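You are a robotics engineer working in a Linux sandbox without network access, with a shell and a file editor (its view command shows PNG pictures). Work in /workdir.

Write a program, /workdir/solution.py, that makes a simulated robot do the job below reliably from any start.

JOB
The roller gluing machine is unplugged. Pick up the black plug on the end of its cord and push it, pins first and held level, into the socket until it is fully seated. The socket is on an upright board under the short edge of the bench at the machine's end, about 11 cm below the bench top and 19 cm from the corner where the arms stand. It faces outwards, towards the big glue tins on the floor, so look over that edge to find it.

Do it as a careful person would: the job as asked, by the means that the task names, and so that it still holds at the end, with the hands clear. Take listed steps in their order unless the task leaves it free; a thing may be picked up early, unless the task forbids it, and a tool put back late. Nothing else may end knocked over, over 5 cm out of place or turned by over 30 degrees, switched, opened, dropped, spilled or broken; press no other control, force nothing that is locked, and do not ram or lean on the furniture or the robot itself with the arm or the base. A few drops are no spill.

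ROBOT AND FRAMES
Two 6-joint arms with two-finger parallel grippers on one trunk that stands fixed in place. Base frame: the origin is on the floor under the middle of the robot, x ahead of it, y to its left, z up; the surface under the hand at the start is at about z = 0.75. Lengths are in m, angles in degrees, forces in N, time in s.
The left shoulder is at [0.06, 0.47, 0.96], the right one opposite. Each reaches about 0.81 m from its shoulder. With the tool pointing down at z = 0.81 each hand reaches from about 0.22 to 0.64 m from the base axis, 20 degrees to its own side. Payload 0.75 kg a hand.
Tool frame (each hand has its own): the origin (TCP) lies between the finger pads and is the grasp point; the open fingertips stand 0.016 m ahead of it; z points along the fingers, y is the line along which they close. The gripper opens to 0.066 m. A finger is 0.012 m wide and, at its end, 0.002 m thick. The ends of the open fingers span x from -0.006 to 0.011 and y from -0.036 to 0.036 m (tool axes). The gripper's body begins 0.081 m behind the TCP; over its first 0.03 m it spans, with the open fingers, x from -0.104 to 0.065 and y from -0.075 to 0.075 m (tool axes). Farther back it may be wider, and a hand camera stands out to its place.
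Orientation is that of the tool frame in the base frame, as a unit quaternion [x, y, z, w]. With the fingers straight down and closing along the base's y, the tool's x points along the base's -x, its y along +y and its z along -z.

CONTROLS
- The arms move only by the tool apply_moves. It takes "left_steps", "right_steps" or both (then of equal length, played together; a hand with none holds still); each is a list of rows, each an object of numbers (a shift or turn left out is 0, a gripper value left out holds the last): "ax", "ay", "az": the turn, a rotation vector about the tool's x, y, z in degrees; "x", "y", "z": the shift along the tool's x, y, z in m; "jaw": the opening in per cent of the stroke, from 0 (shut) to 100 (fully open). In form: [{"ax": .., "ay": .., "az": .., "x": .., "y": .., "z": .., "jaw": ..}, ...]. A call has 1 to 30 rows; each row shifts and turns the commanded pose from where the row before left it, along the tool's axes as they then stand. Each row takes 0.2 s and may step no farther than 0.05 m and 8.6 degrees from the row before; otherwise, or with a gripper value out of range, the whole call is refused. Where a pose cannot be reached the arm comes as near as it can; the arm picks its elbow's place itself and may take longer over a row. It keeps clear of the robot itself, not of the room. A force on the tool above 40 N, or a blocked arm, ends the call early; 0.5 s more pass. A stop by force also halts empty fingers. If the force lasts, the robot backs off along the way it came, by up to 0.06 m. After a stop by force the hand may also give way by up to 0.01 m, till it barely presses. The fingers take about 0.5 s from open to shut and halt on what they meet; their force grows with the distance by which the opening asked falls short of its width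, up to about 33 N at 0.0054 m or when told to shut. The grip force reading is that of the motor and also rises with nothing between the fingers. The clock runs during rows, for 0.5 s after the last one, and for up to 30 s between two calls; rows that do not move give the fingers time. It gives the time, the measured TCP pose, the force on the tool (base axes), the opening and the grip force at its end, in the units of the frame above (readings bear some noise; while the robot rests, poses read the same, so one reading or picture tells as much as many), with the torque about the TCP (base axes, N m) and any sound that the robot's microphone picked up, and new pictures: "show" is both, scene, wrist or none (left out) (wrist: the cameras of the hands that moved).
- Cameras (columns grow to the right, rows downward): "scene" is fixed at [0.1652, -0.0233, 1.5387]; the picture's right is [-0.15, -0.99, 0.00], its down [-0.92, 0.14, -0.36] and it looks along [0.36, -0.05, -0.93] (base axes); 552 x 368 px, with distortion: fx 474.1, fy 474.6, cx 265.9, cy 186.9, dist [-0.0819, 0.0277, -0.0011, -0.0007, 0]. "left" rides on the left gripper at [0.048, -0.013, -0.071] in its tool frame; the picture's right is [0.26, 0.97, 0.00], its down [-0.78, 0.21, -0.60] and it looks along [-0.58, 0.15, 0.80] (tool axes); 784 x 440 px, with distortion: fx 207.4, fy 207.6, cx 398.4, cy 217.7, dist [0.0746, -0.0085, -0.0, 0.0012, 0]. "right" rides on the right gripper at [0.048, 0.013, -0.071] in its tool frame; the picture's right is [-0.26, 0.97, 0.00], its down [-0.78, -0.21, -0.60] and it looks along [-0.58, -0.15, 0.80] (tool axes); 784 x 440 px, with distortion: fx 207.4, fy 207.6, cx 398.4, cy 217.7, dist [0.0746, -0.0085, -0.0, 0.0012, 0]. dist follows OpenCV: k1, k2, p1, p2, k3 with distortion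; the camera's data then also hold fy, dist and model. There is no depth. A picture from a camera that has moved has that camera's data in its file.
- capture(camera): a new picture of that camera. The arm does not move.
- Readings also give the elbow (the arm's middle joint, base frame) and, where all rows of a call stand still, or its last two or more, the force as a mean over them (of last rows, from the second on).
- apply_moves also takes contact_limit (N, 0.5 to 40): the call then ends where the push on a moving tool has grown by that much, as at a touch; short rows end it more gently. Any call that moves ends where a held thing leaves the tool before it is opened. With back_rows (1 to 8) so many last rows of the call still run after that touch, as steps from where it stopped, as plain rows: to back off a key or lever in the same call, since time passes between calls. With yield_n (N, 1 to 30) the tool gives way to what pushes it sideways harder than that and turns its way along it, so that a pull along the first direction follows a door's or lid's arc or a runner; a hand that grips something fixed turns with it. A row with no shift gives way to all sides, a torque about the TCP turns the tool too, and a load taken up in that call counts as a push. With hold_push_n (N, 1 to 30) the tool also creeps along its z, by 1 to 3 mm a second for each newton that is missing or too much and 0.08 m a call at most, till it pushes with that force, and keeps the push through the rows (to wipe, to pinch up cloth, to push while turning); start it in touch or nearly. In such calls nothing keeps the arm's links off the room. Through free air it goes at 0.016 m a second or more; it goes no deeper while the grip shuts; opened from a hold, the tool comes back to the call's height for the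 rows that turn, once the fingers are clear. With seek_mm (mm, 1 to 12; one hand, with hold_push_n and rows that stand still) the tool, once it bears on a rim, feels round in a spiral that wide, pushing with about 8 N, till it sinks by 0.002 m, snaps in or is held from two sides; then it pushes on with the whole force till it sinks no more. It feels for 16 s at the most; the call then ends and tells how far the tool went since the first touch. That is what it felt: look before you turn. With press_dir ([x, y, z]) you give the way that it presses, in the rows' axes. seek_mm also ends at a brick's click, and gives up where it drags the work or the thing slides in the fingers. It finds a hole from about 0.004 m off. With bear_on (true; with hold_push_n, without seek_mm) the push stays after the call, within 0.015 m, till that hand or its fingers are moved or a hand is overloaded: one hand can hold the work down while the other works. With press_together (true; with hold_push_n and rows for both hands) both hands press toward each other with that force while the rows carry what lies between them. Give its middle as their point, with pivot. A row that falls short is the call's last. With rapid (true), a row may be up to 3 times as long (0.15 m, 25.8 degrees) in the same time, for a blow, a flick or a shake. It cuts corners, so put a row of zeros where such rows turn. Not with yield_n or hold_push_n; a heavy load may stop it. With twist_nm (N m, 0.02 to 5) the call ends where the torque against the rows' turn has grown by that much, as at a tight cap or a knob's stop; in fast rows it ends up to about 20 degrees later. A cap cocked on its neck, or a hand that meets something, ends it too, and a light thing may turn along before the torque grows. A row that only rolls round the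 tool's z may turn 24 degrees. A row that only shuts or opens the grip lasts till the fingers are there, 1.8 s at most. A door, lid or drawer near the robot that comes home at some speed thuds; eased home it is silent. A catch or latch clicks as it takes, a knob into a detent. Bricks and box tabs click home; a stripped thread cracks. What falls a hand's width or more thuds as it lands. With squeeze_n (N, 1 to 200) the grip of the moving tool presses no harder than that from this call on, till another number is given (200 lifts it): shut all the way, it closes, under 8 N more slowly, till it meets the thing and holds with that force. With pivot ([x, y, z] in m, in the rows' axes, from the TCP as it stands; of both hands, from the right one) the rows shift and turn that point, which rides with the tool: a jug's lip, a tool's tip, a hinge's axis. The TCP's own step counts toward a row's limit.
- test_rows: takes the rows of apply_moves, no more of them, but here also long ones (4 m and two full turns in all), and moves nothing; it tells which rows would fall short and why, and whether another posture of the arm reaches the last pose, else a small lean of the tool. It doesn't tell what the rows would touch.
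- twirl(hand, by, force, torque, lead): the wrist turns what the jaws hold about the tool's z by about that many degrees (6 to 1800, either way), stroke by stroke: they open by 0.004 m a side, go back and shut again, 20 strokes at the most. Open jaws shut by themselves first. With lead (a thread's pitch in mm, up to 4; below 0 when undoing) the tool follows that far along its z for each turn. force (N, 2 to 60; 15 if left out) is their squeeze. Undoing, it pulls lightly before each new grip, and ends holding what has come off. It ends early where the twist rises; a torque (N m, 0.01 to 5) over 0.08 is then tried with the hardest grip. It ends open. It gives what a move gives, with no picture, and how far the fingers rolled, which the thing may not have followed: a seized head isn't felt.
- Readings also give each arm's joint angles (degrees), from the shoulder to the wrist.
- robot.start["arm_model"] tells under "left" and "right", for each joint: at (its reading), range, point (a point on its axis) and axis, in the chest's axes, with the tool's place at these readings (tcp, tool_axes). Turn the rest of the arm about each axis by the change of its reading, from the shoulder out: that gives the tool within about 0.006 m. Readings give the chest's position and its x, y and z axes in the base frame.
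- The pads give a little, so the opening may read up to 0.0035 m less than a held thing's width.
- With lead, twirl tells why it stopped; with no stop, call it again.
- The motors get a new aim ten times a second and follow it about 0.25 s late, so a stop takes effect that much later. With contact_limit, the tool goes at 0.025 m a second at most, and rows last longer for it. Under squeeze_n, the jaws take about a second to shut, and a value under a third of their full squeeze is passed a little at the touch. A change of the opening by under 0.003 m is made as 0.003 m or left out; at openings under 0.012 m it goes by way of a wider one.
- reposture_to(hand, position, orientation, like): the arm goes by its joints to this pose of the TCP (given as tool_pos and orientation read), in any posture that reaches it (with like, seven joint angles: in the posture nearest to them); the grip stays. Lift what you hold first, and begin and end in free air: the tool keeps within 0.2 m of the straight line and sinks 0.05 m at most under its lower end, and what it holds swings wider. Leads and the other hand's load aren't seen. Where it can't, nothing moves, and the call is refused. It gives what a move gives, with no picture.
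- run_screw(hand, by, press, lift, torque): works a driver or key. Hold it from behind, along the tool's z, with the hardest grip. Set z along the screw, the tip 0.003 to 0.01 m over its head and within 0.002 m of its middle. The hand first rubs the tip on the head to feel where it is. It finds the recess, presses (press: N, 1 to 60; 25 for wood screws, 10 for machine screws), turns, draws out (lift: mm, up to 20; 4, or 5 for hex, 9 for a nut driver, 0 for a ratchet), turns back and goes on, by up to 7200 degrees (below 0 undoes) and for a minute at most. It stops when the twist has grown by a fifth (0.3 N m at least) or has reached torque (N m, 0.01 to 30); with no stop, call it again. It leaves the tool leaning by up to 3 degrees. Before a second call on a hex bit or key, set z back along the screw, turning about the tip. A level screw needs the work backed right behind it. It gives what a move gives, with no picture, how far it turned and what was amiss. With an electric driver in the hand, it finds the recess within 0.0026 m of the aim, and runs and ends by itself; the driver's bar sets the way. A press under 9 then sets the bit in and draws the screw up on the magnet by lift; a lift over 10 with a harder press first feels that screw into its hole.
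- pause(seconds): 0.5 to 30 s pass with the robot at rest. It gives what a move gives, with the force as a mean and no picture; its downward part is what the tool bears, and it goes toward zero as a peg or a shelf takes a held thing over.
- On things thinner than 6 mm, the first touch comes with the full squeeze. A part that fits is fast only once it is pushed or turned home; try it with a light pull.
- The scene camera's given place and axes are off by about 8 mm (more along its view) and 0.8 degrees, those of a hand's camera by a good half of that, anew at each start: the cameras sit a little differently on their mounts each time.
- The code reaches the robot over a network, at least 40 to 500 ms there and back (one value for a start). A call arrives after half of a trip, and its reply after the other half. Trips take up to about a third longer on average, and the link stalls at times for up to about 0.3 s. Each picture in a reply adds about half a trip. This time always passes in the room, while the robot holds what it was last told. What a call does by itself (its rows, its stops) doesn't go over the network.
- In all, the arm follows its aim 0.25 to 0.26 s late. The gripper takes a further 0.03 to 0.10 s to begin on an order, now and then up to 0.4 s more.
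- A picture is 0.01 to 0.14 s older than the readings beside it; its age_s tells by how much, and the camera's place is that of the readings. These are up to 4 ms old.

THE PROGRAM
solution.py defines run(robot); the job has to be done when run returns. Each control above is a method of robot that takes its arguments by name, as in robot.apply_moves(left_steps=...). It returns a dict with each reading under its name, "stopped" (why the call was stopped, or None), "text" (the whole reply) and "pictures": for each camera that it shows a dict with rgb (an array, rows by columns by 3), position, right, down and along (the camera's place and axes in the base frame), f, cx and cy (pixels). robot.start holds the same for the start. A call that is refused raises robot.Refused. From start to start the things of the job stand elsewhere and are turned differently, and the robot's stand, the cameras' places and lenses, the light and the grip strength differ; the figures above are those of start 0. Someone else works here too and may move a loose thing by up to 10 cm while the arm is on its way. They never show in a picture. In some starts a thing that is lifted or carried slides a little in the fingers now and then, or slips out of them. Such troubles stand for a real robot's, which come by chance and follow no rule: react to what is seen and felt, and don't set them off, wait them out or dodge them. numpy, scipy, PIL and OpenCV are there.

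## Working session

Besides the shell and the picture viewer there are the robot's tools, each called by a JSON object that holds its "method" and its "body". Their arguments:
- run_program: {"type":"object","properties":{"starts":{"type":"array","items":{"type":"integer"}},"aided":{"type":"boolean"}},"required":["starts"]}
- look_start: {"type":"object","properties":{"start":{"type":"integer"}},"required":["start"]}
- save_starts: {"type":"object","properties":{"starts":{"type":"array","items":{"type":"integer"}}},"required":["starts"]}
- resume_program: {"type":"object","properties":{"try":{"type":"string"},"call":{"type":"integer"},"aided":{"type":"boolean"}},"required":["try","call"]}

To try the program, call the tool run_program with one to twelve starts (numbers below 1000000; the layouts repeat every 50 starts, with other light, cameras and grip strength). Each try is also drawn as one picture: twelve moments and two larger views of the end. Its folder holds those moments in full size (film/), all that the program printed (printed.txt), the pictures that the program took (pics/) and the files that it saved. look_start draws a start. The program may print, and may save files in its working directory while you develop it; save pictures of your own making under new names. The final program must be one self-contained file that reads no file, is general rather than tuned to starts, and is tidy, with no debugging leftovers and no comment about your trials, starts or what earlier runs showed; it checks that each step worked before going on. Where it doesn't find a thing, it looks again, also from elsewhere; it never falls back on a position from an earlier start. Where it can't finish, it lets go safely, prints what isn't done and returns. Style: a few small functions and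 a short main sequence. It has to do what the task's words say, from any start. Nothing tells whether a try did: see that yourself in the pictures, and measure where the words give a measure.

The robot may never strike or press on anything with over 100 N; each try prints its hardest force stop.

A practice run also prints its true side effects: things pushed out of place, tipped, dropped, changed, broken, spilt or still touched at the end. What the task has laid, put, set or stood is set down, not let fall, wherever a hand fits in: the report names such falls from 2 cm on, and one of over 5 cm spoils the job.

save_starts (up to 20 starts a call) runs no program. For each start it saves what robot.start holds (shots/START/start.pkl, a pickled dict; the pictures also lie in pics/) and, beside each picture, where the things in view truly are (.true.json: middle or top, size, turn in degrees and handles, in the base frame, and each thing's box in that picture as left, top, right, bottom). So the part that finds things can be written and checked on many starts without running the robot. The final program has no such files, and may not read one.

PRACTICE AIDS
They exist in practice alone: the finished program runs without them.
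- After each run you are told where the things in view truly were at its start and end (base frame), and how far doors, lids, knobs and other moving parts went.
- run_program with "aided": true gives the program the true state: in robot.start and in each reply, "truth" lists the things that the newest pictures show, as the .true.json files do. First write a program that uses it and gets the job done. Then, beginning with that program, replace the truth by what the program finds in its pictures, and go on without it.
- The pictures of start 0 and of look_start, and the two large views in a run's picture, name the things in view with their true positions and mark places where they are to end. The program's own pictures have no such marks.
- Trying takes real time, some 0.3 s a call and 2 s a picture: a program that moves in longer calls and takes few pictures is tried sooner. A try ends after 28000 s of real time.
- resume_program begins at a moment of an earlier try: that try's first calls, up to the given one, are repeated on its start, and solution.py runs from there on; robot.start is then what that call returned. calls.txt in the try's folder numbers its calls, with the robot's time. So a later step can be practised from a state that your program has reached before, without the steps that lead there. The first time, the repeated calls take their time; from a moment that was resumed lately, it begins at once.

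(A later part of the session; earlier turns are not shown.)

```bash
cd /workdir && ls && ls runs | tail -15 && wc -l src/* && cat src/d_job.py
```

```text
build.sh
debug.txt
dev
pics
runs
shots
solution.py
src
src_024
src_025
src_030
src_031
src_034
src_036
src_039
src_042
src_043
src_044
src_047
src_050
src_052
start0
summ.py
051_start8
052_start15
052_start20
052_start3
052_start9
053_start129
053_start134
053_start59
053_start70
053_start80
053_start81
053_start82
053_start83
053_start84
053_start87
  111 src/a_geometry.py
  170 src/b_vision.py
  191 src/c_arm.py
  477 src/d_job.py
   37 src/y_stress.py
   53 src/z_debug.py
 1039 total


# ---------------------------------------------------------------- finding the socket and the plug

FACING = turn(x=-90)           # the socket faces +y; a plug turned like this has its cord up
HAND_OVER = turn(z=195)        # the plug upright, its cord towards the left hand
ON_BOTH_PINS = [turn(x=tilt) for tilt in (-45, 0, 25, 45)]                     # how the plug may rest on the bench
ON_ONE_PIN = [turn(x=tilt) @ turn(y=way * roll)
              for tilt, roll in ((24, 28), (18, 48), (5, 68), (-32, 35)) for way in (1, -1)]
TAKING, PLUGGING = (44, 50, 74, 75, 44, 110), (38, 33, 95, 46, 20, -61)        # postures of the left arm
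RESTING = np.array([4, -16, 118, 0, 77, 4])
RAISING = np.array([0, -12, 0, 0, 0, 0])
SURVEY = turn(z=45) @ turn(y=160) @ shift(0.03, 0, -0.13)                      # the right tool, looking at the origin


def find_socket(left):
    """Looks back under the bench's edge, from further places if need be."""
    guesses = [shift(x, y, BENCH - 0.11) @ FACING
               for x in np.arange(0.33, 0.64, 0.025) for y in np.arange(-0.12, 0.12, 0.015)]
    for place in ((0.46, 0.13, 0.75), (0.40, 0.14, 0.72), (0.52, 0.14, 0.72), (0.46, 0.19, 0.78)):
        left.go(shift(*place) @ turn(x=-15) @ HAND_OVER @ boot_grip(50, 30), near=TAKING, jaw=100)
        view = left.look(calibrate=True)
        score, socket = best(view.find(SOCKET, at, 0.015, (5, 5, 5)) for at in view.search(SOCKET, guesses, 16, keep=3))
        if score > 0.6:
            return socket
    raise Trouble("the socket was not found")


def plug_on_bench(view, corner, spots, spread, expected=None):
    """The plug in a view of the bench, as expected or resting anyhow at one of the spots; or None.
    Steeply tipped, it looks the same end for end, but its boot can only point down over the bench's edge."""
    turns = [turn(z=yaw) @ stance for yaw in range(0, 360, 20) for stance in ON_BOTH_PINS + ON_ONE_PIN]
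    fits = [view.find(PLUG, shift(*spot), spread, (15, 6, 10), turns) for spot in spots]
    if expected is not None:
        score, plug = view.find(PLUG, expected, 0.025, (8, 8, 8))
        fits.append((score + 0.05, plug))
    score, plug = best((score - ((at[2, 3] - LYING) / 0.06) ** 2, at) for score, at in fits)
    if score < 0.55:
        return None
    _, tilt, roll = Rotation.from_matrix(plug[:3, :3]).as_euler("ZXY", degrees=True)
    boot_in_bench = tilt + abs(roll) / 4 > 36 and carry(plug, BOOT)[:, 1].max() < corner[1] - 0.008
    return plug @ turn(z=180 * boot_in_bench)


def find_plug(robot, left, right, corner):
    """The plug as the right hand sees it, and a test for what stands round it."""
    scene = View(robot.capture(camera="scene")["pictures"]["scene"])
    scene.hidden = scene.cover([carry(arm.tool, HAND) for arm in (left, right)])
    seen = plug_on_bench(scene, corner, dark_spots(scene, corner), 0.008)
    spots = [shift(*corner + step, LYING) for step in ((0.13, -0.1), (0.05, -0.18), (0.19, -0.03))]
    for spot in spots if seen is None else [seen] + spots:
        right.go(shift(*spot[:3, 3]) @ SURVEY, near=(45, 40, 70, 0, 60, 0), damping=0.01, jaw=100)
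        view = right.look(calibrate=True)
        plug = plug_on_bench(view, corner, dark_spots(view, corner), 0.025, seen)
        if plug is not None:
            if spot is seen and np.linalg.norm((plug - seen)[:2, 3]) < 0.05:
                scene.place = shift(*(plug - seen)[:3, 3]) @ scene.place
            return plug, clutter_test(scene, corner, plug[:3, 3])
    raise Trouble("the plug was not found")


def follow(view, shape, guess, spread, name):
    """A thing that should be near the guess; searched for more widely if it is not."""
    found = view.find(shape, guess, spread, (5, 5, 5))
    if found[0] < 0.65:
        turns = [turn(*by) for by in itertools.product((-14, 0, 14), repeat=3) if np.count_nonzero(by) < 3]
        score, at = view.find(shape, guess, spread + 0.008, (8, 8, 8), turns)
        found = best([found, (score - 0.05, at)])
    if found[0] < 0.5:
        raise Trouble(f"the {name} is not where it should be")
    return found[1]


# ---------------------------------------------------------------- picking the plug up and handing it over

BODY_GRIPS = [*itertools.product((-60, -45, -30, 0, 10, 20, 30, 45, 60, 72), (0, -12, 12, -25, 25)),
              *itertools.product((15, 30), (-70, 70))]


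def body_grip(lean, side, flip):
    """The right tool in the plug's frame: across the body, leaning away from the cord, from behind or from a side.
    From far round a side it takes the body's nose, clear of the pins."""
    axes = turn(y=side) @ turn(x=-lean) @ aim((0, 0, -1), (0, flip, 0))
    return shift(y=0.005 if abs(side) < 45 else 0.014) @ axes @ shift(-0.003, 0, -0.007)


def boot_grip(rise, swing):
    """The left tool in the plug's frame: across the cord's boot, slanting towards the body."""
    along = (turn(y=-swing) @ turn(x=rise))[:3, :3] @ (0, 0, -1)
    return shift(0, -0.0235, 0) @ aim(along, (0, 1, 0)) @ shift(-0.008, 0, -0.016)


def usable_boot_grips(left, socket):
    """The best grip first. The farther the socket, the more the hand has to point along the arm;
    pointing more than that takes the wrist towards its stops."""
    grips = []
    for grip, spare in ((boot_grip(50, 30), 3), (boot_grip(46, 35), 3), (boot_grip(43, 42), -np.inf)):
        joints = left.nearest(socket @ shift(z=0.02), inv(grip), PLUGGING, 0.01)
        if joints[3] % 180 < 140 if grips else left.high[1] - joints[1] > spare:
            grips.append(grip)
    return grips


def choose_meeting(left, socket, grip):
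    """Where the plug changes hands: over the bench's end, and well within the left arm's reach."""
    for nearer, yaw in ((0.06, 0), (0.075, 5), (0.09, 10), (0.105, 15)):
        meeting = shift(socket[0, 3] - nearer, socket[1, 3] - 0.10, BENCH + 0.07) @ turn(z=yaw) @ HAND_OVER
        if left.high[1] - left.nearest(meeting, inv(grip), TAKING, 0.01)[1] > 7:
            break
    return meeting


def strain(joints):
    """How hard a posture is on the arm: 0 when it is well within its reach."""
    _, shoulder, elbow, _, wrist, roll = joints
    return np.maximum(0, (shoulder - 67, 45 - elbow, 18 - elbow, 15 - wrist, abs(roll) - 165)) @ (9, 0.6, 3, 3, 3)


def crowding(cluttered, tool):
    """How low the hand's corners and open fingertips hang over the bench and over the things on it."""
    corners, tips = carry(tool, HAND_CORNERS), carry(tool, OPEN_TIPS)
    height, lowest_tip = (corners[:, 2] - BENCH) / MM, (tips[:, 2].min() - BENCH) / MM
    over_things = 0.5 * cluttered(corners) @ np.maximum(170 - height, 0)
    return over_things + 2 * max(0, 60 - height.min()) + 20 * max(0, 30 - height.min(), 8 - lowest_tip)


def rated_postures(arm, tool, cluttered):
    return [(strain(joints) + crowding(cluttered, tool), joints) for joints in arm.postures(tool)]


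def cord_up(plug):
    return plug[2, 1] < -0.4


def destinations(plug, meeting, lean, side, flip):
    """Where a grip can take the plug: a cost, the pose, and whether it changes hands there.
    A grip that leaves the left hand no room only serves to put the plug where a better grip reaches it."""
    if abs(side) > 45:
        return [(0, shift(-0.06, 0, 0.02) @ meeting @ turn(x=-6) @ turn(y=-side / 3), True)]
    tightness = max(0, 20 - lean - side / 4) * (3 if flip > 0 else 1.25)
    if tightness <= 30:
        return [(tightness, meeting @ turn(y=-side / 3), True)]
    nearer = shift(*meeting[:3, 3] + (-0.04, 0.02, -0.02))
    stance = turn(z=-60) @ turn(x=-45) if cord_up(plug) else turn(z=heading(plug, 0) + 10) @ turn(x=12)
    return [(100 + abs(yaw), nearer @ turn(z=yaw) @ stance, False) for yaw in (0, -30, 30)]


def choose_body_grip(right, plug, cluttered, meeting, wound):
    """The grip, the postures for taking and giving, and whether the plug changes hands. The cord unwinds on the way."""
    choices = []
    for (lean, side), flip in itertools.product(BODY_GRIPS, (1, -1)):
        grip, slant = body_grip(lean, side, flip), 9 * abs(side) ** 0.5 + 0.2 * abs(lean - 25)
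        for tightness, goal, changes_hands in destinations(plug, meeting, lean, side, flip):
            unwind = heading(goal, wound) - heading(plug, wound)
            ends = [rated_postures(right, at @ grip, cluttered) for at in (plug, goal)]
            for (taking, take), (giving, give) in itertools.product(*ends):
                winds = abs((give - take) @ (1, 0, 0, 0, 0, -1) - unwind) > 180
                choices.append((slant + tightness + taking + giving + 90 * winds, grip, take, give, changes_hands))
    insist(choices, "the plug is out of reach")
    return min(choices, key=lambda choice: choice[0])[1:]


def hover(right, tool, posture, height):
    """Takes the open hand to a height over this pose; gives the view from there."""
    insist(right.go(shift(z=height) @ tool, near=posture, stride=0.02), "the right hand met something")
    return right.look(calibrate=True)


def carry_low(right, joints):
    """Takes the plug to these joints, level and low over the bench."""
    height = right.forward(joints)[0][2, 3]
    for step in np.linspace(right.joints, joints, 4)[1:]:
        tool, jac = right.forward(step)
        rise = max(height - tool[2, 3], BENCH + 0.05 - carry(tool, HAND_CORNERS)[:, 2].min())
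        step[1] += np.degrees(rise / jac[2, 1])
        insist(right.holds() and right.reach(step, stride=0.02) and right.holds(), "the plug left the right hand")


def pick_up(right, plug, cluttered, corner, meeting, wound):
    """Takes the plug by its body and holds it out. It plans anew if the plug looks otherwise from near."""
    for _ in range(3):
        grip, take, give, changes_hands = choose_body_grip(right, plug, cluttered, meeting, wound)
        _p('grip', _grip(grip), take, give, changes_hands)
        right.reach(take + RAISING)
        view = hover(right, plug @ grip, take, 0.05)
        planned, plug = plug, plug_on_bench(view, corner, [plug[:3, 3]], 0.012, plug)
        insist(plug is not None, "the plug is not where it was")
        if np.linalg.norm(between(planned, plug)[3:]) < 18:
            break
        right.reach(right.joints + RAISING)
    plug = follow(hover(right, plug @ grip, take, 0.02), PLUG, plug, 0.006, "plug")
    insist(right.go(plug @ grip, within=0.002, stride=0.015), "the right hand met something")
    across = np.abs(grip[:3, 1]) @ np.ptp(BODY, axis=0)
    insist(right.take(inv(grip), 0.022, across + 0.004), "the plug was not gripped")
    insist(right.go(shift(z=0.04) @ right.tool, stride=0.015), "the plug was not lifted")
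    carry_low(right, give)
    if not changes_hands:
        right.taken_at = right.joints
        raise Trouble("the plug had to be put within better reach")


def plug_on_offer(view, right, guess, spread):
    """The plug between the right fingers or on the bench, as the left hand sees it."""
    in_front = fingers(right.width + 0.001, 16, -60) if right.holds() else []
    shape = PLUG + [(carry(inv(right.held), part), None) for part in in_front]
    turns = [turn(z=yaw) @ turn(x=tilt) for yaw in (-7, 0, 7) for tilt in (-16, -8, 0, 8, 16)]
    score, plug = view.find(shape, guess, spread, (6, 6, 6), turns)
    return plug if score > 0.65 else follow(view, shape, guess, spread + 0.01, "plug")


def check_hold(left, grip, degrees):
    """Sees how the plug sits in the left hand, which has to be within so many degrees of the grip."""
    insist(left.holds(), "the plug left the left hand")
    left.held = inv(left.tool) @ follow(left.look(), PLUG, left.tool @ left.held, 0.006, "plug")
    _p('   held', between(inv(grip), left.held) * (1e3, 1e3, 1e3, 1, 1, 1))
    insist(np.linalg.norm(between(inv(grip), left.held)[3:]) < degrees, "the plug sits askew in the left hand")


def take_boot(left, right, plug, grip, posture):
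    """The left hand closes in on the plug, picture by picture, and takes it by the boot."""
    for back, spread, jaw in ((0.08, 0.05, 100), (0.045, 0.012, 100), (0.02, 0.006, 45)):
        done = left.go(plug @ grip @ shift(z=-back), near=posture, damping=0.01, stride=back / 2, jaw=jaw)
        insist(done, "the left hand met something")
        plug = plug_on_offer(left.look(calibrate=back > 0.05), right, plug, spread)
    for _ in range(4):
        insist(left.go(plug @ grip, within=0.001, stride=0.01), "the left hand met something")
        plug = plug_on_offer(left.look(), right, plug, 0.004)
        _p('   boot', between(plug @ grip, left.tool) * (1e3, 1e3, 1e3, 1, 1, 1))
        if np.linalg.norm(between(plug @ grip, left.tool)[:3]) < 0.0025:
            break
    insist(left.take(inv(left.tool) @ plug, 0.008, 0.012), "the boot was not gripped")


def direct_grip(left, plug, cluttered, grips):
    """If the plug's boot points up within the left hand's easy reach, a grip and a posture for it; else None."""
    for grip in grips if cord_up(plug) else ():
        for cost, posture in rated_postures(left, plug @ grip, cluttered):
            if cost < 40 and posture[2] > 42:
                return grip, posture
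    return None


def fetch(left, right, plug, cluttered, corner, meeting, wound, grips):
    """Gets the plug into the left hand, as a rule by way of the right one; gives the grip."""
    direct = direct_grip(left, plug, cluttered, grips)
    grip, posture = direct or (grips[0], TAKING)
    _p('DIRECT', direct and direct[1])
    if direct:
        for arm, joints in ((right, RESTING), (left, left.joints + RAISING), (left, posture + RAISING)):
            insist(arm.reach(joints), "a hand met something")
        take_boot(left, right, plug, grip, posture)
    else:
        pick_up(right, plug, cluttered, corner, meeting, wound)
        take_boot(left, right, right.tool @ right.held, grip, posture)
        right.grip(100)
        right.go(right.tool @ shift(z=-0.06))
        right.reach(RESTING)
    check_hold(left, grip, 15)
    return grip


def set_down(arm):
    """Lowers the held plug on to the bench where it was taken: turned elsewhere, its cord would twist it over."""
    plug = arm.forward(arm.taken_at)[0] @ arm.held
    plug = shift(z=BENCH - carry(plug, np.vstack([BODY] + PINS))[:, 2].min()) @ plug
    if np.abs(arm.joints - arm.taken_at).max() > 3:
        arm.reach(arm.taken_at + RAISING / 2, stride=0.02)
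    arm.go(shift(z=-0.003) @ plug, arm.held, stride=0.01)


def clear_hands(left, right):
    """Puts a held plug back on the bench, and takes both hands up and away, open."""
    if left.tool[2, 3] < BENCH:
        left.go(shift(y=0.05) @ left.tool, damping=0.5, stride=0.01)
        left.go(shift(z=0.16) @ left.tool, stride=0.02)
    for arm, jaw in ((left, 45), (right, 100)):
        if arm.holds():
            set_down(arm)
        arm.grip(jaw)
        arm.go(arm.tool @ shift(z=-0.05), damping=0.5, stride=0.015)
        arm.reach(arm.joints + RAISING)
        arm.reach(RESTING)


# ---------------------------------------------------------------- plugging in

ENTRIES = np.array([(-0.2, 0), (-0.2, -0.6), (0.5, 0), (-0.9, 0), (-0.2, 0.8)]) * MM        # aims at the holes
CLOSE_FIT = (2, 2, 1.5, 1.5, 1, 1)        # pixels within which edges count, round by round, when the guess is good


def plug_in_fingers(view, left):
    """The plug held by its boot. Between flat pads it swings two ways but hardly slides, unless the picture says so."""
    guess, pads = left.tool @ left.held, GRIPPED @ aim((0, 1, 0), left.held[1, :3])
    shape = [(carry(inv(pads), part), weight) for part, weight in PLUG]
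    score, at = view.fit(shape, guess @ pads, guess @ pads, (0.0002, 0.0005, 0.0005, 2, 0.5, 3), CLOSE_FIT)
    _p('   pads', round(score, 2), between(guess @ pads, at) * (1e3, 1e3, 1e3, 1, 1, 1))
    slid_score, slid = view.find(PLUG, guess, 0.004, (5, 5, 5))
    score, plug = best([(score, at @ inv(pads)), (slid_score - 0.07, slid)])
    return plug if score > 0.55 else follow(view, PLUG, guess, 0.004, "plug")


def track(view, socket):
    """The socket with its holes hidden. Its rim alone tells its pose poorly, so it is held to the last sight."""
    score, at = view.fit(SOCKET, socket, socket, [0.001] * 3 + [0.3] * 3, CLOSE_FIT)
    _p('   track', round(score, 2), between(socket, at) * (1e3, 1e3, 1e3, 1, 1, 1))
    return at if score > 0.6 else follow(view, SOCKET, socket, 0.004, "socket")


def sight(left, socket, spread=None):
    """Sees the held plug and the socket in one picture; gives the socket and the pin tips' shift and turn from it."""
    insist(left.holds(), "the plug left the left hand")
    view = left.look()
    plug = plug_in_fingers(view, left)
    left.held = inv(left.tool) @ plug
    view.hidden |= view.cover([carry(plug, part) for part in [BODY, BOOT] + PINS], 3)
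    socket = follow(view, SOCKET, socket, spread, "socket") if spread else track(view, socket)
    _p('   tips', between(socket, plug @ PIN_TIPS) * (1e3, 1e3, 1e3, 1, 1, 1), _depth())
    return socket, between(socket, plug @ PIN_TIPS)


def least_yaw(left):
    """The plug may have rolled between the pads.
    Turned less than this about its cord, it would take the hand into the bench's edge."""
    along = left.held[2, :3]
    return np.degrees(np.arctan2(along[0], -along[2])) - 45


def line_up(left, socket, miss, entry):
    """Steers the pin tips to the mouths of the holes, picture by picture; gives the last sight."""
    for _ in range(10):
        yaw = max(0, least_yaw(left))
        gap, lined_up = miss[2], np.hypot(*miss[:2] - entry) < 0.002 and np.linalg.norm(miss[3:] - (0, yaw, 0)) < 6
        if gap < (0.0008 if lined_up else -0.003):
            break
        goal = shift(*entry, -0.0015 if lined_up and gap < 0.003 else max(0.6 * gap - 0.001, 0.001)) @ turn(y=yaw)
        left.go(socket @ goal, left.held @ PIN_TIPS, damping=0.1 if gap > 0.008 else 0.5, stride=0.01)
        socket, miss = sight(left, socket)
    return socket, miss


def urge(left, socket, miss, entry, force):
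    """Pushes the pins in, or draws them out, and gives a new sight. Once the holes' mouths guide them, the plug rolls
    between the pads, and the hand keeps the boot behind them. Past the mouths it pushes along the line down to them."""
    past_mouths = miss[2] < -0.003
    tips = shift(*miss[:2] if past_mouths else entry, miss[2])
    if miss[2] > -0.0012:
        goal, held = tips @ turn(y=max(0, least_yaw(left))), PIN_TIPS
        way = socket[:3, :3] @ (0, 0, -1)
    else:
        goal, held = tips @ inv(PIN_TIPS) @ GRIPPED, turn(y=-max(miss[4], least_yaw(left))) @ GRIPPED
        way = (socket @ turn(y=miss[4]))[:3, :3] @ (0, 0.7 * past_mouths, -1)
    left.press(socket @ goal, left.held @ held, force * way)
    _p('   force', force)
    return sight(left, socket)


def slide_in(left, socket, miss, entry):
    """Pushes ever harder, and draws back if that fails; gives the socket, and whether the pins now bear the plug."""
    for force in (3, 5, 7, 9, 11, 13, 15, 18):
        if miss[2] > -0.009 and (force <= 7 or miss[2] < -0.003):
            socket, miss = urge(left, socket, miss, entry, force)
    for force in (-3, -6, -9, -12) if miss[2] > -0.0065 else ():
        if miss[2] < -0.003:
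            socket, miss = urge(left, socket, miss, entry, force)
    return socket, miss[2] < -0.004


def start_pins(left, socket, grip):
    """Carries the plug over the edge and gets its pins into the holes.
    Each run comes from above and afar, so that no joint has to turn back against its friction near the holes."""
    past_edge = left.nearest(shift(0, 0.07, 0.16) @ socket, left.held, PLUGGING, 0.01)
    for joints in (left.joints, past_edge):
        insist(left.reach(joints + RAISING / 2, stride=0.02), "the plug was not carried")
    check_hold(left, grip, 22)
    for entry in ENTRIES:
        for rise, gap, spread in ((0.04, 0.06, 0.03), (0.015, 0.03, 0.01), (0.005, 0.014, 0.01)):
            done = left.go(socket @ shift(0, -rise, gap), left.held @ PIN_TIPS, stride=0.015)
            insist(done, "the plug was not carried")
            socket, miss = sight(left, socket, spread)
        insist(np.linalg.norm(miss[3:]) < 12, "the plug cannot be held square to the socket")
        socket, entered = slide_in(left, *line_up(left, socket, miss, entry), entry)
        if entered:
            return socket
        left.go(socket @ shift(z=0.015), left.held @ PIN_TIPS, damping=0.5, stride=0.01)
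    raise Trouble("the pins did not go into the holes")


def inspect(left, socket):
    """The socket, and how far the back of the plug in it stands off its face. Looks from farther back if need be."""
    for _ in range(3):
        view = left.look()
        fingers_alone = view.hidden
        view.hidden = view.hidden | view.cover([carry(socket, block((-20, 20), (-45, 22), (0, 42), 5))])
        seen = view.find(SOCKET, socket, 0.01, (3, 3, 3))[1]
        view.hidden = fingers_alone
        guesses = [seen @ shift(z=z) for z in np.arange(0.012, 0.03, 0.003)]
        score, plug = best(view.fit(PLUG, at, at, (0.0005, 0.001, 0.003, 2, 2, 2), (2, 1.5, 1, 1)) for at in guesses)
        _p('   tips', round(score, 2), between(seen, plug @ PIN_TIPS) * (1e3, 1e3, 1e3, 1, 1, 1), _depth())
        if score > 0.45:
            return seen, between(seen, plug)[2] + 0.012
        left.go(shift(0, 0.012, 0.005) @ left.tool, damping=0.5)
    raise Trouble("the plug did not stay in the socket")


def push(left, socket, tip, back):
    """Pushes on the plug's back with shut fingertips, as near its middle as the arm reaches and towards its pins,
    ever harder till it clicks, and backs off open."""
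    farthest = left.forward(left.nearest(socket @ shift(z=0.025), tip, left.joints, 0.2))[0] @ tip
    spot = socket @ shift(*np.clip(between(socket, farthest)[:2], -0.009, 0.009))
    way = unit(carry(socket, (0, 0, -0.008)) - carry(spot, (0, 0, back)))
    _p('   spot', between(socket, spot)[:2] * 1000)
    left.grip(0)
    if left.width > 0.003:
        left.grip(100)
    else:
        left.go(spot @ shift(z=back + 0.003), tip, within=0.002, stride=0.01, damping=0.2)
        for force in (6, 12, 17, 22, 27, 32, 38):
            off = between(spot, left.tool @ tip)
            _p('   finger', force, off * (1e3, 1e3, 1e3, 1, 1, 1))
            if np.hypot(*off[:2]) > 0.01 or not left.press(spot @ shift(z=off[2]), tip, force * way) or left.clicked:
                break
        left.relax()
    left.go(shift(-0.005, 0.025, 0.01) @ left.tool, stride=0.01, damping=0.5)
    left.grip(100)


def press_home(left, socket, grip):
    """Lets go of the boot, which lies too far from the pins' line for a firm push, and pushes the plug's back."""
    left.relax()
    left.grip(45)
    left.go(shift(-0.015, 0.04, 0.015) @ left.tool, stride=0.01, damping=0.5)
    tip = inv(aim(grip[:3, 2], (0, 1, 1)) @ shift(0.002, 0, -0.016))        # rolled so that the hand clears the bench
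    left.go(socket @ shift(0, -0.01, 0.065), tip, damping=0.2, jaw=100)
    socket, back = inspect(left, socket)
    for _ in range(5):
        left.go(socket @ shift(z=back + 0.018), tip, stride=0.01, damping=0.2)
        socket, back = inspect(left, socket)
        push(left, socket, tip, back)
        socket, back = inspect(left, socket)
        if left.clicked and back < 0.028:
            return
    raise Trouble("the plug is in the socket but did not click home")


def fetch_and_start(robot, left, right, socket, grips):
    """Gets the pins into the socket; after a mishap it clears the hands and begins again."""
    corner, meeting = socket[:2, 3] - (0.19, 0), choose_meeting(left, socket, grips[0])
    wound = 150        # within half a turn of this heading, the plug turns without putting a loop in its cord
    for tries_left in range(8, -1, -1):
        try:
            plug, cluttered = find_plug(robot, left, right, corner)
            wound = (heading(plug, wound) + heading(meeting, wound)) / 2
            grip = fetch(left, right, plug, cluttered, corner, meeting, wound, grips)
            return start_pins(left, socket, grip)
        except Trouble as trouble:
            _p('TROUBLE', trouble)
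            if not tries_left:
                raise
            print(f"Once more: {trouble}.")
            clear_hands(left, right)
            socket = find_socket(left)


def run(robot):
    left, right = Arm(robot, "left"), Arm(robot, "right")
    left.other, right.other = right, left
    try:
        right.reach(RESTING)
        socket = find_socket(left)
        grips = usable_boot_grips(left, socket)
        socket = fetch_and_start(robot, left, right, socket, grips)
        press_home(left, socket, grips[0])
        left.go(shift(-0.03, 0.06, 0.08) @ left.tool, damping=0.5)
        print("The plug is seated in the socket.")
    except (Trouble, robot.Refused) as trouble:
        print(f"The plug is not seated: {trouble}.")
        clear_hands(left, right)
```

```bash
cd /workdir && cat src/a_geometry.py src/c_arm.py
```

```text
"""Plugs the roller gluing machine in.

The left hand's camera finds the socket under the bench's edge. The right hand picks the plug up by its body and
holds it out. The left hand takes it by the cord's boot, steers the pins into the holes by sight, lets go, and
pushes on the plug's back till it clicks home.
"""
import itertools

import cv2
import numpy as np
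from scipy.optimize import least_squares
from scipy.spatial.transform import Rotation

MM = 0.001


# ---------------------------------------------------------------- poses (4 x 4 matrices)

def pose(axes=np.eye(3), origin=(0, 0, 0)):
    return np.vstack([np.column_stack([axes, origin]), [0, 0, 0, 1]])


def shift(x=0, y=0, z=0):
    return pose(origin=(x, y, z))


def turn(x=0, y=0, z=0):
    return pose(Rotation.from_rotvec((x, y, z), degrees=True).as_matrix())


def aim(z, x):
    """The turn whose z axis is z and whose x axis is nearest to x."""
    z, y = unit(z), unit(np.cross(z, x))
    return pose(np.column_stack([np.cross(y, z), y, z]))


def unit(v):
    return np.asarray(v) / (np.linalg.norm(v, axis=-1, keepdims=True) + 1e-12)


def inv(a):
    return np.linalg.inv(a)


def carry(a, points):
    return np.asarray(points) @ a[:3, :3].T + a[:3, 3]


def between(a, b):
    """The shift and the turn (degrees) that lead from a to b, in a's axes."""
    d = inv(a) @ b
    return np.r_[d[:3, 3], Rotation.from_matrix(d[:3, :3]).as_rotvec(degrees=True)]


def moved(a, by):
    return a @ shift(*by[:3]) @ turn(*by[3:])


def heading(a, near):
    """The direction of the pose's x axis, counted so that it lies within half a turn of near."""
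    return (np.degrees(np.arctan2(a[1, 0], a[0, 0])) - near + 180) % 360 + near - 180


# ---------------------------------------------------------------- shapes (convex parts, as points)

def rounded(corners, radius):
    k = np.arange(150) + 0.5
    z, angle = 1 - k / 75, 2.39996 * k
    ball = np.column_stack([np.sqrt(1 - z * z) * np.cos(angle), np.sqrt(1 - z * z) * np.sin(angle), z])
    return (np.array(corners, float)[:, None] + radius * ball).reshape(-1, 3) * MM


def block(x, y, z, radius):
    return rounded(list(itertools.product(*[(a + radius, b - radius) for a, b in (x, y, z)])), radius)


def ring(centre, radius, axis):
    angle = np.linspace(0, 2 * np.pi, 24, endpoint=False)
    circle = radius * np.column_stack([np.cos(angle), np.sin(angle), 0 * angle])
    return (np.roll(circle, axis + 1, 1) + centre) * MM


def fingers(width, front, back):
    """The two wedges of a gripper between two depths (mm) along the tool's z."""
    tip, root = np.array([-2.2, 7.9, 0.35, 2.0]), np.array([-17.7, 17.6, 4.35, 20.4])
    cuts = [(tip + (root - tip) * (16 - z) / 46, z) for z in (front, back)]
    return [np.array([(x, side * (width / 2 / MM + y), z) for cut, z in cuts for x in cut[:2] for y in cut[2:]]) * MM
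            for side in (1, -1)]


def finger_shape(width, back):
    """The fingers' outline from their tips to a depth (mm) along the tool's z."""
    return [(part, 1) for part in fingers(width, 16, back)] + [(part, None) for part in fingers(width, back + 1, -60)]


# A shape lists its parts with a weight for their outlines: above 0 for a dark part, below 0 for a bright one,
# None for a part that only hides others.
# The plug's origin is the middle of its body, its pins point along -z and its cord along -y.
# The socket's origin is the middle of its face, and its z points out of the face.
BODY = block((-18, 18), (-20, 20), (-12, 12), 6)
BOOT = np.vstack([ring((0, y, 0), 5.5, 1) for y in (-18, -35.5)])
PINS = [rounded([(x, 0, -12), (x, 0, -28.7)], 2.3) for x in (-9.5, 9.5)]
PLUG = [(BODY, 1), (BOOT, 1)]
SOCKET = [(block((-42, 42), (-42, 42), (-9.5, 0), 3), -0.5)] + [(ring((x, 0, 0.4), 2.65, 2), 3) for x in (-9.5, 9.5)]
PIN_TIPS, GRIPPED = shift(z=-0.031), shift(y=-0.027)
HAND = block((-110, 75), (-85, 85), (-230, 20), 5)
HAND_CORNERS = np.array([(x, side * y, z) for side in (1, -1) for x, y, z in
                         ((22, 75, -81), (-22, 75, -81), (65, 25, -67), (-104, 25, -95))]) * MM
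OPEN_TIPS = np.array([(3, 35, 16), (3, -35, 16)]) * MM
BENCH = 0.75
LYING = BENCH + 0.025        # the height of the plug's middle on the bench


# ---------------------------------------------------------------- moving

STIFFNESS = np.array([2.8, 3.2, 4.0, 1.5, 2.0, 1.0])    # N m for each degree that a joint is off its aim
SAG = np.array([0.1, 0.9, -0.15, 0, 0.25, 0])           # degrees by which a joint rests beyond its aim
FRICTION = np.array([0.25, 1.35, 0.35, 0, 0.4, 0])      # degrees of aim that pass before a bending joint follows
JOINTS = [0, 1, 3, 4, 5, 6]
STRETCHED = 50


class Chain:
    """The kinematics of one arm."""

    def __init__(self, start, side):
        model = start["arm_model"][side]
        chest = pose(np.transpose(start["chest axes"]), start["chest position"])
        self.zero = np.array(model["at"])[JOINTS]
        self.low, self.high = np.array(model["range"])[JOINTS].T
        self.axes = unit(np.array(model["axis"])[JOINTS] @ chest[:3, :3].T)
        self.points = carry(chest, model["point"])[JOINTS]
        self.end = chest @ pose(Rotation.from_matrix(np.transpose(model["tool_axes"])).as_matrix(), model["tcp"])

    def forward(self, joints):
        """The tool's pose and the Jacobian."""
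        link, axes, points = np.eye(4), [], []
        spins = Rotation.from_rotvec(self.axes * (joints - self.zero)[:, None], degrees=True).as_matrix()
        for axis, point, spin in zip(self.axes, self.points, spins):
            axes.append(link[:3, :3] @ axis)
            points.append(carry(link, point))
            link = link @ pose(spin, point - spin @ point)
        tool = link @ self.end
        return tool, np.vstack([np.cross(axes, tool[:3, 3] - points).T, np.transpose(axes)])

    def solve(self, goal, joints):
        """The joints near the given ones that put the tool at goal, or None."""
        for _ in range(60):
            tool, jac = self.forward(joints)
            miss = np.r_[goal[:3, 3] - tool[:3, 3], Rotation.from_matrix(goal[:3, :3] @ tool[:3, :3].T).as_rotvec()]
            if np.abs(miss).max() < 1e-5:
                return joints
            step = np.degrees(np.linalg.solve(jac.T @ jac + 1e-5 * np.eye(6), jac.T @ miss))
            joints = joints + step * min(1, 20 / np.abs(step).max())
            joints[2] = max(joints[2], 3)
        return None

    def postures(self, goal):
        """All elbow-up postures for goal within the joints' ranges."""
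        here, there = (np.degrees(np.arctan2(*(at[:3, 3] - self.points[0])[1::-1])) for at in (self.end, goal))
        first = self.solve(goal, np.array([self.zero[0] + self.axes[0, 2] * (there - here), 40, 70, 0, 50, 0]))
        if first is None:
            return []
        both = [first, first * (1, 1, 1, 1, -1, 1) + (0, 0, 0, 180, 0, 180)]
        both = [(joints + 180) % 360 - 180 for joints in both]
        return [joints for joints in both if np.all((self.low < joints) & (joints < self.high))]


class Trouble(Exception):
    """A step did not work."""


def insist(worked, otherwise):
    if not worked:
        raise Trouble(otherwise)


class Arm(Chain):
    """One arm: moves planned in its joints, with their friction allowed for, and its hand's camera."""

    def __init__(self, robot, side):
        super().__init__(robot.start, side)
        self.robot, self.side = robot, side
        self.lead = np.array([FRICTION, -FRICTION]) - SAG
        self.mount, self.mount_score, self.brightest = None, 0, robot.start["pictures"][side]["rgb"]
        self.held, self.taken_at, self.other, self.clicked = None, None, None, False
        self.halt(robot.start)

    def note(self, reply):
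        self.reply = reply
        axes = Rotation.from_quat(reply[self.side + "_orientation"]).as_matrix()
        self.tool = pose(axes, reply[self.side + "_tool_pos"])
        self.width = reply[self.side + "_width"]
        angles = np.array(reply[self.side + "_joint angles"], float)[JOINTS]
        joints = self.solve(self.tool, angles)
        self.joints = angles if joints is None else joints

    def halt(self, reply):
        """At the start and after a stop of either arm, the rows count from where the tool stands."""
        self.note(reply)
        self.sent = self.joints

    def nearest(self, goal, held, joints, damping=0.1):
        """The joints near the given ones that bring what the tool holds nearest to goal, its place before its turn."""
        def misses(trial):
            miss = between(goal, self.forward(trial)[0] @ held)
            return np.r_[3 * miss[:3] / MM, miss[3:], damping * (trial - joints)]

        low, high = self.low + 0.4, np.clip(joints, self.high - 0.05 - np.maximum(self.lead[0], 0.2), self.high) + 1e-6
        return least_squares(misses, np.clip(joints, low, high), bounds=(low, high), xtol=1e-6).x

    def drive(self, aims, jaw=None, rest=0, stride=0.04, **options):
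        """Leads the joints' aims straight to new ones; tells whether the move ran to its end."""
        aims = np.clip(aims, self.low + 0.05, self.high - 0.05)
        for count in itertools.count(1):
            path = [self.forward(joints)[0] for joints in np.linspace(self.sent, aims, count + 1)]
            steps = np.array([between(a, b) for a, b in zip(path, path[1:])])
            if np.all(np.linalg.norm(steps.reshape(-1, 2, 3), axis=2) < (stride, 7.5)):
                break
        rows = [dict(zip(("x", "y", "z", "ax", "ay", "az"), map(float, step))) for step in steps] + [{}] * rest
        if jaw is not None:
            rows[0]["jaw"] = jaw
        for part in np.array_split(rows, (len(rows) + 29) // 30):
            self.note(self.robot.apply_moves(**{self.side + "_steps": list(part)}, **options))
            self.clicked |= "snap" in str(self.reply.get("heard"))
            if self.reply["stopped"]:
                self.other.halt(self.reply)
            if self.reply["stopped"] or "out of reach" in self.reply["text"]:
                self.halt(self.reply)
                return False
        self.sent = aims
        return True

    def lead_to(self, joints, **options):
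        """One move to these joints, aiming past them by what each joint is known to lag."""
        before, miss = self.joints, joints - self.joints
        there = np.abs(miss) < np.minimum(FRICTION, 0.08)
        done = self.drive(np.where(there, self.sent, joints + np.where(miss > 0, *self.lead)), **options)
        lag = np.clip(self.sent - self.joints, -2 * FRICTION - SAG, 2 * FRICTION - SAG)
        for lead, way in zip(self.lead, (1, -1)) if done else ():
            followed = way * (self.joints - before) > 0.1
            learnt = np.where(followed, (lead + lag) / 2, way * np.maximum(way * lead, way * lag))
            lead[:] = np.where(way * miss > 0.08, learnt, lead)
        return done

    def reach(self, joints, within=1.0, **options):
        """Moves to these joints and, given a tolerance (m), corrects till the tool rests that near.
        With the elbow nearly straight, friction alone can read as a blow, so it goes on there while it gains ground."""
        to_go = np.inf
        for _ in range(5):
            done = self.lead_to(joints, **options)
            off = np.linalg.norm(between(self.tool, self.forward(joints)[0])[:3])
            before, to_go = to_go, np.abs(joints - self.joints)[:3].sum()
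            if off < within if done else self.joints[2] > STRETCHED or to_go > before - 0.5:
                break
        return done or off < 0.004

    def go(self, goal, held=np.eye(4), near=None, damping=0.1, **options):
        """Moves what the tool holds to goal, in the posture that it has or in one near the given joints."""
        return self.reach(self.nearest(goal, held, self.joints if near is None else near, damping), **options)

    def press(self, goal, held, force):
        """Aims the joints so that what the tool holds, held up short of goal, pushes with the force (N, base axes)."""
        joints = self.nearest(goal, held, self.joints, 0.5)
        tool, jac = self.forward(joints)
        torques = jac.T @ np.r_[force, np.cross(tool[:3, :3] @ held[:3, 3], force)]
        onward = self.nearest(shift(*0.005 * unit(force)) @ goal, held, joints, 0.5) - joints
        return self.drive(joints + np.where(onward > -0.02, *self.lead) + torques / STIFFNESS, rest=2)

    def relax(self):
        return self.drive(self.joints - SAG, rest=1)

    def grip(self, jaw):
        self.drive(self.sent, jaw=jaw, rest=2)
        self.held = None

    def take(self, held, narrowest, widest):
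        """Shuts the fingers on a thing at this pose in the tool's frame; tells whether they met it."""
        self.grip(0)
        if narrowest < self.width < widest:
            self.held, self.taken_at, self.clicked = held, self.joints, False
        return self.holds()

    def holds(self):
        return self.held is not None and self.width > 0.006

    def look(self, calibrate=False):
        """A picture from the hand. The open fingertips show how the camera really sits on the hand;
        each pixel's brightest value over all such pictures sets them off against a light ground."""
        self.drive(self.sent, show="wrist")
        picture = self.reply["pictures"][self.side]
        view = View(picture)
        if calibrate:
            self.brightest = np.maximum(self.brightest, picture["rgb"])
            tips = View({**picture, "rgb": self.brightest})
            score, seen = tips.find(finger_shape(self.width, -20), self.tool, 0.018, (0.3, 0.3, 0.3))
            if score > self.mount_score:
                self.mount, self.mount_score = inv(seen) @ view.place, score
        if self.mount is not None:
            view.place = self.tool @ self.mount
        view.hidden = view.cover([carry(self.tool, part) for part in fingers(self.width, 16, -60)], 3)
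        return view
```

```bash
cd /workdir && cat src/b_vision.py
```

```text
# ---------------------------------------------------------------- seeing

GLARE = 0.35        # pixels by which the bright side of an edge spreads over the dark one


def best(fits):
    return max(fits, key=lambda fit: fit[0], default=(0, None))


class View:
    """A picture, the camera that took it, and the fitting of outlines to its edges."""

    def __init__(self, picture, place=None):
        axes = np.column_stack([picture[k] for k in ("right", "down", "along")])
        self.place = pose(axes, picture["position"]) if place is None else place
        self.lens = np.array([[picture["f"], 0, picture["cx"]], [0, picture["fy"], picture["cy"]], [0, 0, 1]])
        self.dist = np.array(picture["dist"], float)
        self.rgb = np.asarray(picture["rgb"], np.float32)
        self.grey = self.rgb @ np.float32([0.45, 0.45, 0.1])
        self.level = cv2.GaussianBlur(self.grey, (0, 0), 5) + 15
        self.size = np.array(self.grey.shape[::-1])
        self.hidden = np.zeros(self.grey.shape, np.uint8)

    def pixels(self, points):
        p = carry(inv(self.place), points)
        xy = p[:, :2] / np.maximum(p[:, 2:], 0.2 * np.linalg.norm(p, axis=1, keepdims=True))
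        r2 = np.minimum((xy * xy).sum(1, keepdims=True), 4)
        xy = xy * (1 + self.dist[0] * r2 + self.dist[1] * r2 * r2) + r2 * self.dist[3:1:-1] \
            + 2 * xy * (xy @ self.dist[3:1:-1])[:, None]
        return xy * self.lens.diagonal()[:2] + self.lens[:2, 2]

    def rays(self, pixels):
        xy = cv2.undistortPoints(np.float64(pixels).reshape(-1, 1, 2), self.lens, self.dist)[:, 0]
        return np.column_stack([xy, np.ones(len(xy))]) @ self.place[:3, :3].T

    def cover(self, parts, margin=0):
        mask = np.zeros(self.grey.shape, np.uint8)
        for part in parts:
            hull = np.int32(np.round(cv2.convexHull(np.float32(self.pixels(part)))))
            cv2.fillConvexPoly(mask, hull, 1)
            if margin:
                cv2.polylines(mask, [hull], True, 1, 2 * margin)
        return mask

    def outline(self, shape, at):
        """Points on the shape's outline (own frame), their outward normals in the picture, and their signs."""
        found, hulls = [], []
        for part, sign in shape:
            uv = self.pixels(carry(at, part))
            k = cv2.convexHull(np.float32(uv), returnPoints=False)[:, 0]
            hulls.append(uv[k])
            if sign is not None:
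                k = np.r_[k, k[0]]
                run = np.r_[0, np.cumsum(np.linalg.norm(np.diff(uv[k], axis=0), axis=1))]
                s = np.arange(0, run[-1], 2.0)
                on, ahead, behind = (np.column_stack([np.interp((s + d) % run[-1], run, c)
                                                      for c in np.column_stack([uv[k], part[k]]).T])
                                     for d in (0, 1, -1))
                normal = unit((ahead - behind)[:, 1::-1] * (1, -1))
                found.append(np.column_stack([on, normal, np.full(len(s), sign), np.full(len(s), len(hulls) - 1)]))
        found = np.vstack(found)
        found = found[np.all((found[:, :2] > 3) & (found[:, :2] < self.size - 4), axis=1)]
        for i, hull in enumerate(hulls):
            sides = unit((np.roll(hull, -1, 0) - hull)[:, ::-1] * (1, -1))
            outside = (found[:, :2] @ sides.T - (hull * sides).sum(1)).max(1) > 1.5
            found = found[outside | (found[:, 8] == i) | (found[:, 7] * (shape[i][1] or 0) < 0)]
        found = found[self.hidden[np.int32(found[:, 1]), np.int32(found[:, 0])] == 0]
        return found[:, 2:5], found[:, 5:7], found[:, 7]

    def slopes(self, blur):
        soft = cv2.GaussianBlur(self.grey, (0, 0), blur)
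        return np.dstack(np.gradient(soft)[::-1]) * (blur + 0.7) / self.level[..., None]

    @staticmethod
    def edges(slopes, uv, normal, sign):
        """How strongly the picture brightens outwards (sign 1), darkens (-1) or does either (0) at uv[point, k]."""
        rise = (cv2.remap(slopes, np.float32(uv), None, cv2.INTER_LINEAR) * normal[:, None]).sum(2)
        return rise * np.sign(sign)[:, None]

    def search(self, shape, guesses, reach, keep=4):
        """Slides each guess across the picture by up to reach pixels; gives the best poses."""
        slopes, ranked = self.slopes(1.8), []
        steps = np.array(list(itertools.product(np.arange(-reach, reach + 1, 2.0), repeat=2)))
        for at in guesses:
            points, normal, sign = (a[::2] for a in self.outline(shape, at))
            if len(points) > 8:
                uv = self.pixels(carry(at, points))[:, None] + steps
                score = np.abs(sign) @ np.tanh(self.edges(slopes, uv, normal, sign) / 0.15) / (np.abs(sign).sum() + 8)
                here = self.pixels([at[:3, 3]])[0]
                rays = unit(self.rays([here, here + steps[score.argmax()]]))
                slide = (rays[1] - rays[0]) * np.linalg.norm(at[:3, 3] - self.place[:3, 3])
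                ranked.append((score.max(), shift(*slide) @ at))
        return [at for _, at in sorted(ranked, key=lambda r: -r[0])[:keep]]

    def fit(self, shape, at, prior, doubt, widths=(3, 3, 2, 2, 1.5, 1.5, 1, 1)):
        """Draws the outline on to the edges, held to prior with the doubt (m, degrees); gives a score and the pose."""
        slopes, across = self.slopes(0.7), np.arange(-8, 8.1, 0.25)
        stiffness, tiny = np.diag(1 / np.square(doubt)), np.array([1e-5] * 3 + [1e-2] * 3)
        for width in widths:
            points, normal, sign = self.outline(shape, at)
            if len(points) < 10:
                return 0, at
            uv = self.pixels(carry(at, points))
            outward = (across - GLARE * np.sign(sign)[:, None])[..., None] * normal[:, None]
            edge = np.maximum(self.edges(slopes, uv[:, None] + outward, normal, sign), 0)
            peak, inner = np.zeros_like(edge), edge[:, 1:-1]
            peak[:, 1:-1] = np.tanh(inner / 0.12) ** 2 * (inner > edge[:, :-2]) * (inner >= edge[:, 2:])
            jac = np.column_stack([((self.pixels(carry(moved(at, d), points)) - uv) * normal).sum(1)
                                   for d in np.diag(tiny)]) / tiny
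            step = np.zeros(6)
            for _ in range(4):
                like = peak * np.exp(-0.5 * ((across - (jac @ step)[:, None]) / width) ** 2)
                like *= np.abs(sign)[:, None] / (like.sum(1, keepdims=True) + 0.25)
                weight = like.sum(1)[:, None] / (4 * width ** 2)
                step = np.linalg.solve(jac.T @ (weight * jac) + stiffness,
                                       jac.T @ (like @ across) / (4 * width ** 2) + stiffness @ between(at, prior))
            at = moved(at, step)
        agree = (np.sqrt(peak) * np.exp(-0.5 * (across - (jac @ step)[:, None]) ** 2)).max(1)
        return np.abs(sign) @ agree / (np.abs(sign).sum() + 10), at

    def find(self, shape, guess, spread, doubt, turns=(np.eye(4),)):
        """The best fit within spread (m) of the guess, tried with each of the turns: its score and its pose."""
        sight = guess[:3, 3] - self.place[:3, 3]
        far = np.linalg.norm(sight)
        depths = 0.03 * np.arange(-int(spread / far / 0.03), int(spread / far / 0.03) + 1)
        guesses = [shift(*sight * depth) @ guess @ other for depth in depths for other in turns]
        starts = self.search(shape, guesses, 2 * np.ceil(0.6 * spread / far * self.lens[0, 0]), keep=6)
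        return best([(0, guess)] + [self.fit(shape, at, at, [spread] * 3 + list(doubt)) for at in starts])

    def from_above(self, low, high, level):
        """A map of the level plane between two corners, 2 mm a pixel: its points and how far each is from black."""
        x, y = np.meshgrid(np.arange(low[0], high[0], 2 * MM), np.arange(low[1], high[1], 2 * MM))
        points = np.dstack([x, y, np.full(x.shape, level)])
        uv = np.float32(self.pixels(points.reshape(-1, 3)).reshape(*x.shape, 2))
        logs = np.log(cv2.GaussianBlur(self.rgb, (0, 0), 0.8) + 12)
        gaudy = np.minimum(logs[..., 1], np.log(180)) + 2 * np.abs(logs[..., 0] - logs[..., 2] + 0.15)
        gaudy[self.hidden > 0] = np.nan
        return points, cv2.remap(np.float32(gaudy), uv, None, cv2.INTER_NEAREST, borderValue=np.nan)


def dark_spots(view, corner):
    """The three likeliest places on the bench where a dark, plug-sized thing has bare wood beside it."""
    points, gaudy = view.from_above(corner + (-0.08, -0.42), corner + (0.46, 0.11), LYING)

    def round_about(radius):
        angles = np.linspace(0, 2 * np.pi, 24, endpoint=False)
        steps = np.int32(np.round(radius * np.column_stack([np.cos(angles), np.sin(angles)])))
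        return np.sort([np.roll(gaudy, step, (0, 1)) for step in steps], axis=0)

    score = np.nan_to_num(round_about(21)[7:14].mean(0) - np.maximum(round_about(6)[20], round_about(2)[20]))
    score[np.isnan(round_about(21)[17] + round_about(12)[23])] = 0
    score = cv2.GaussianBlur(score, (0, 0), 2)
    peaks = (score == cv2.dilate(score, np.ones((31, 31)))) & (score > 0.4)
    peaks[:35], peaks[-35:], peaks[:, :35], peaks[:, -35:] = (False,) * 4
    return points[peaks][np.argsort(-score[peaks])[:3]]


def clutter_test(view, corner, spot):
    """A function that tells which points are seen against things on the bench, other than the one at the spot."""
    def patch(x, y):
        return view.cover([np.r_[corner, BENCH] + block(x, y, (0, 0), 0)])

    logs = np.log(cv2.medianBlur(np.uint8(view.rgb), 13) + 12.0)
    logs -= np.median(logs[patch((45, 280), (-220, -45)) > 0], axis=0)
    not_wood = (np.abs(logs).max(2) > 0.5) | (np.ptp(logs, axis=2) > 0.14)
    not_wood[view.cover([spot + ring((0, 0, 0), 40, 2)]) > 0] = False
    clutter = cv2.dilate(not_wood * patch((45, 560), (-500, -45)), np.ones((21, 21))).T
    return lambda points: clutter[tuple(np.int32(np.clip(view.pixels(points), 0, view.size - 1)).T)]
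```

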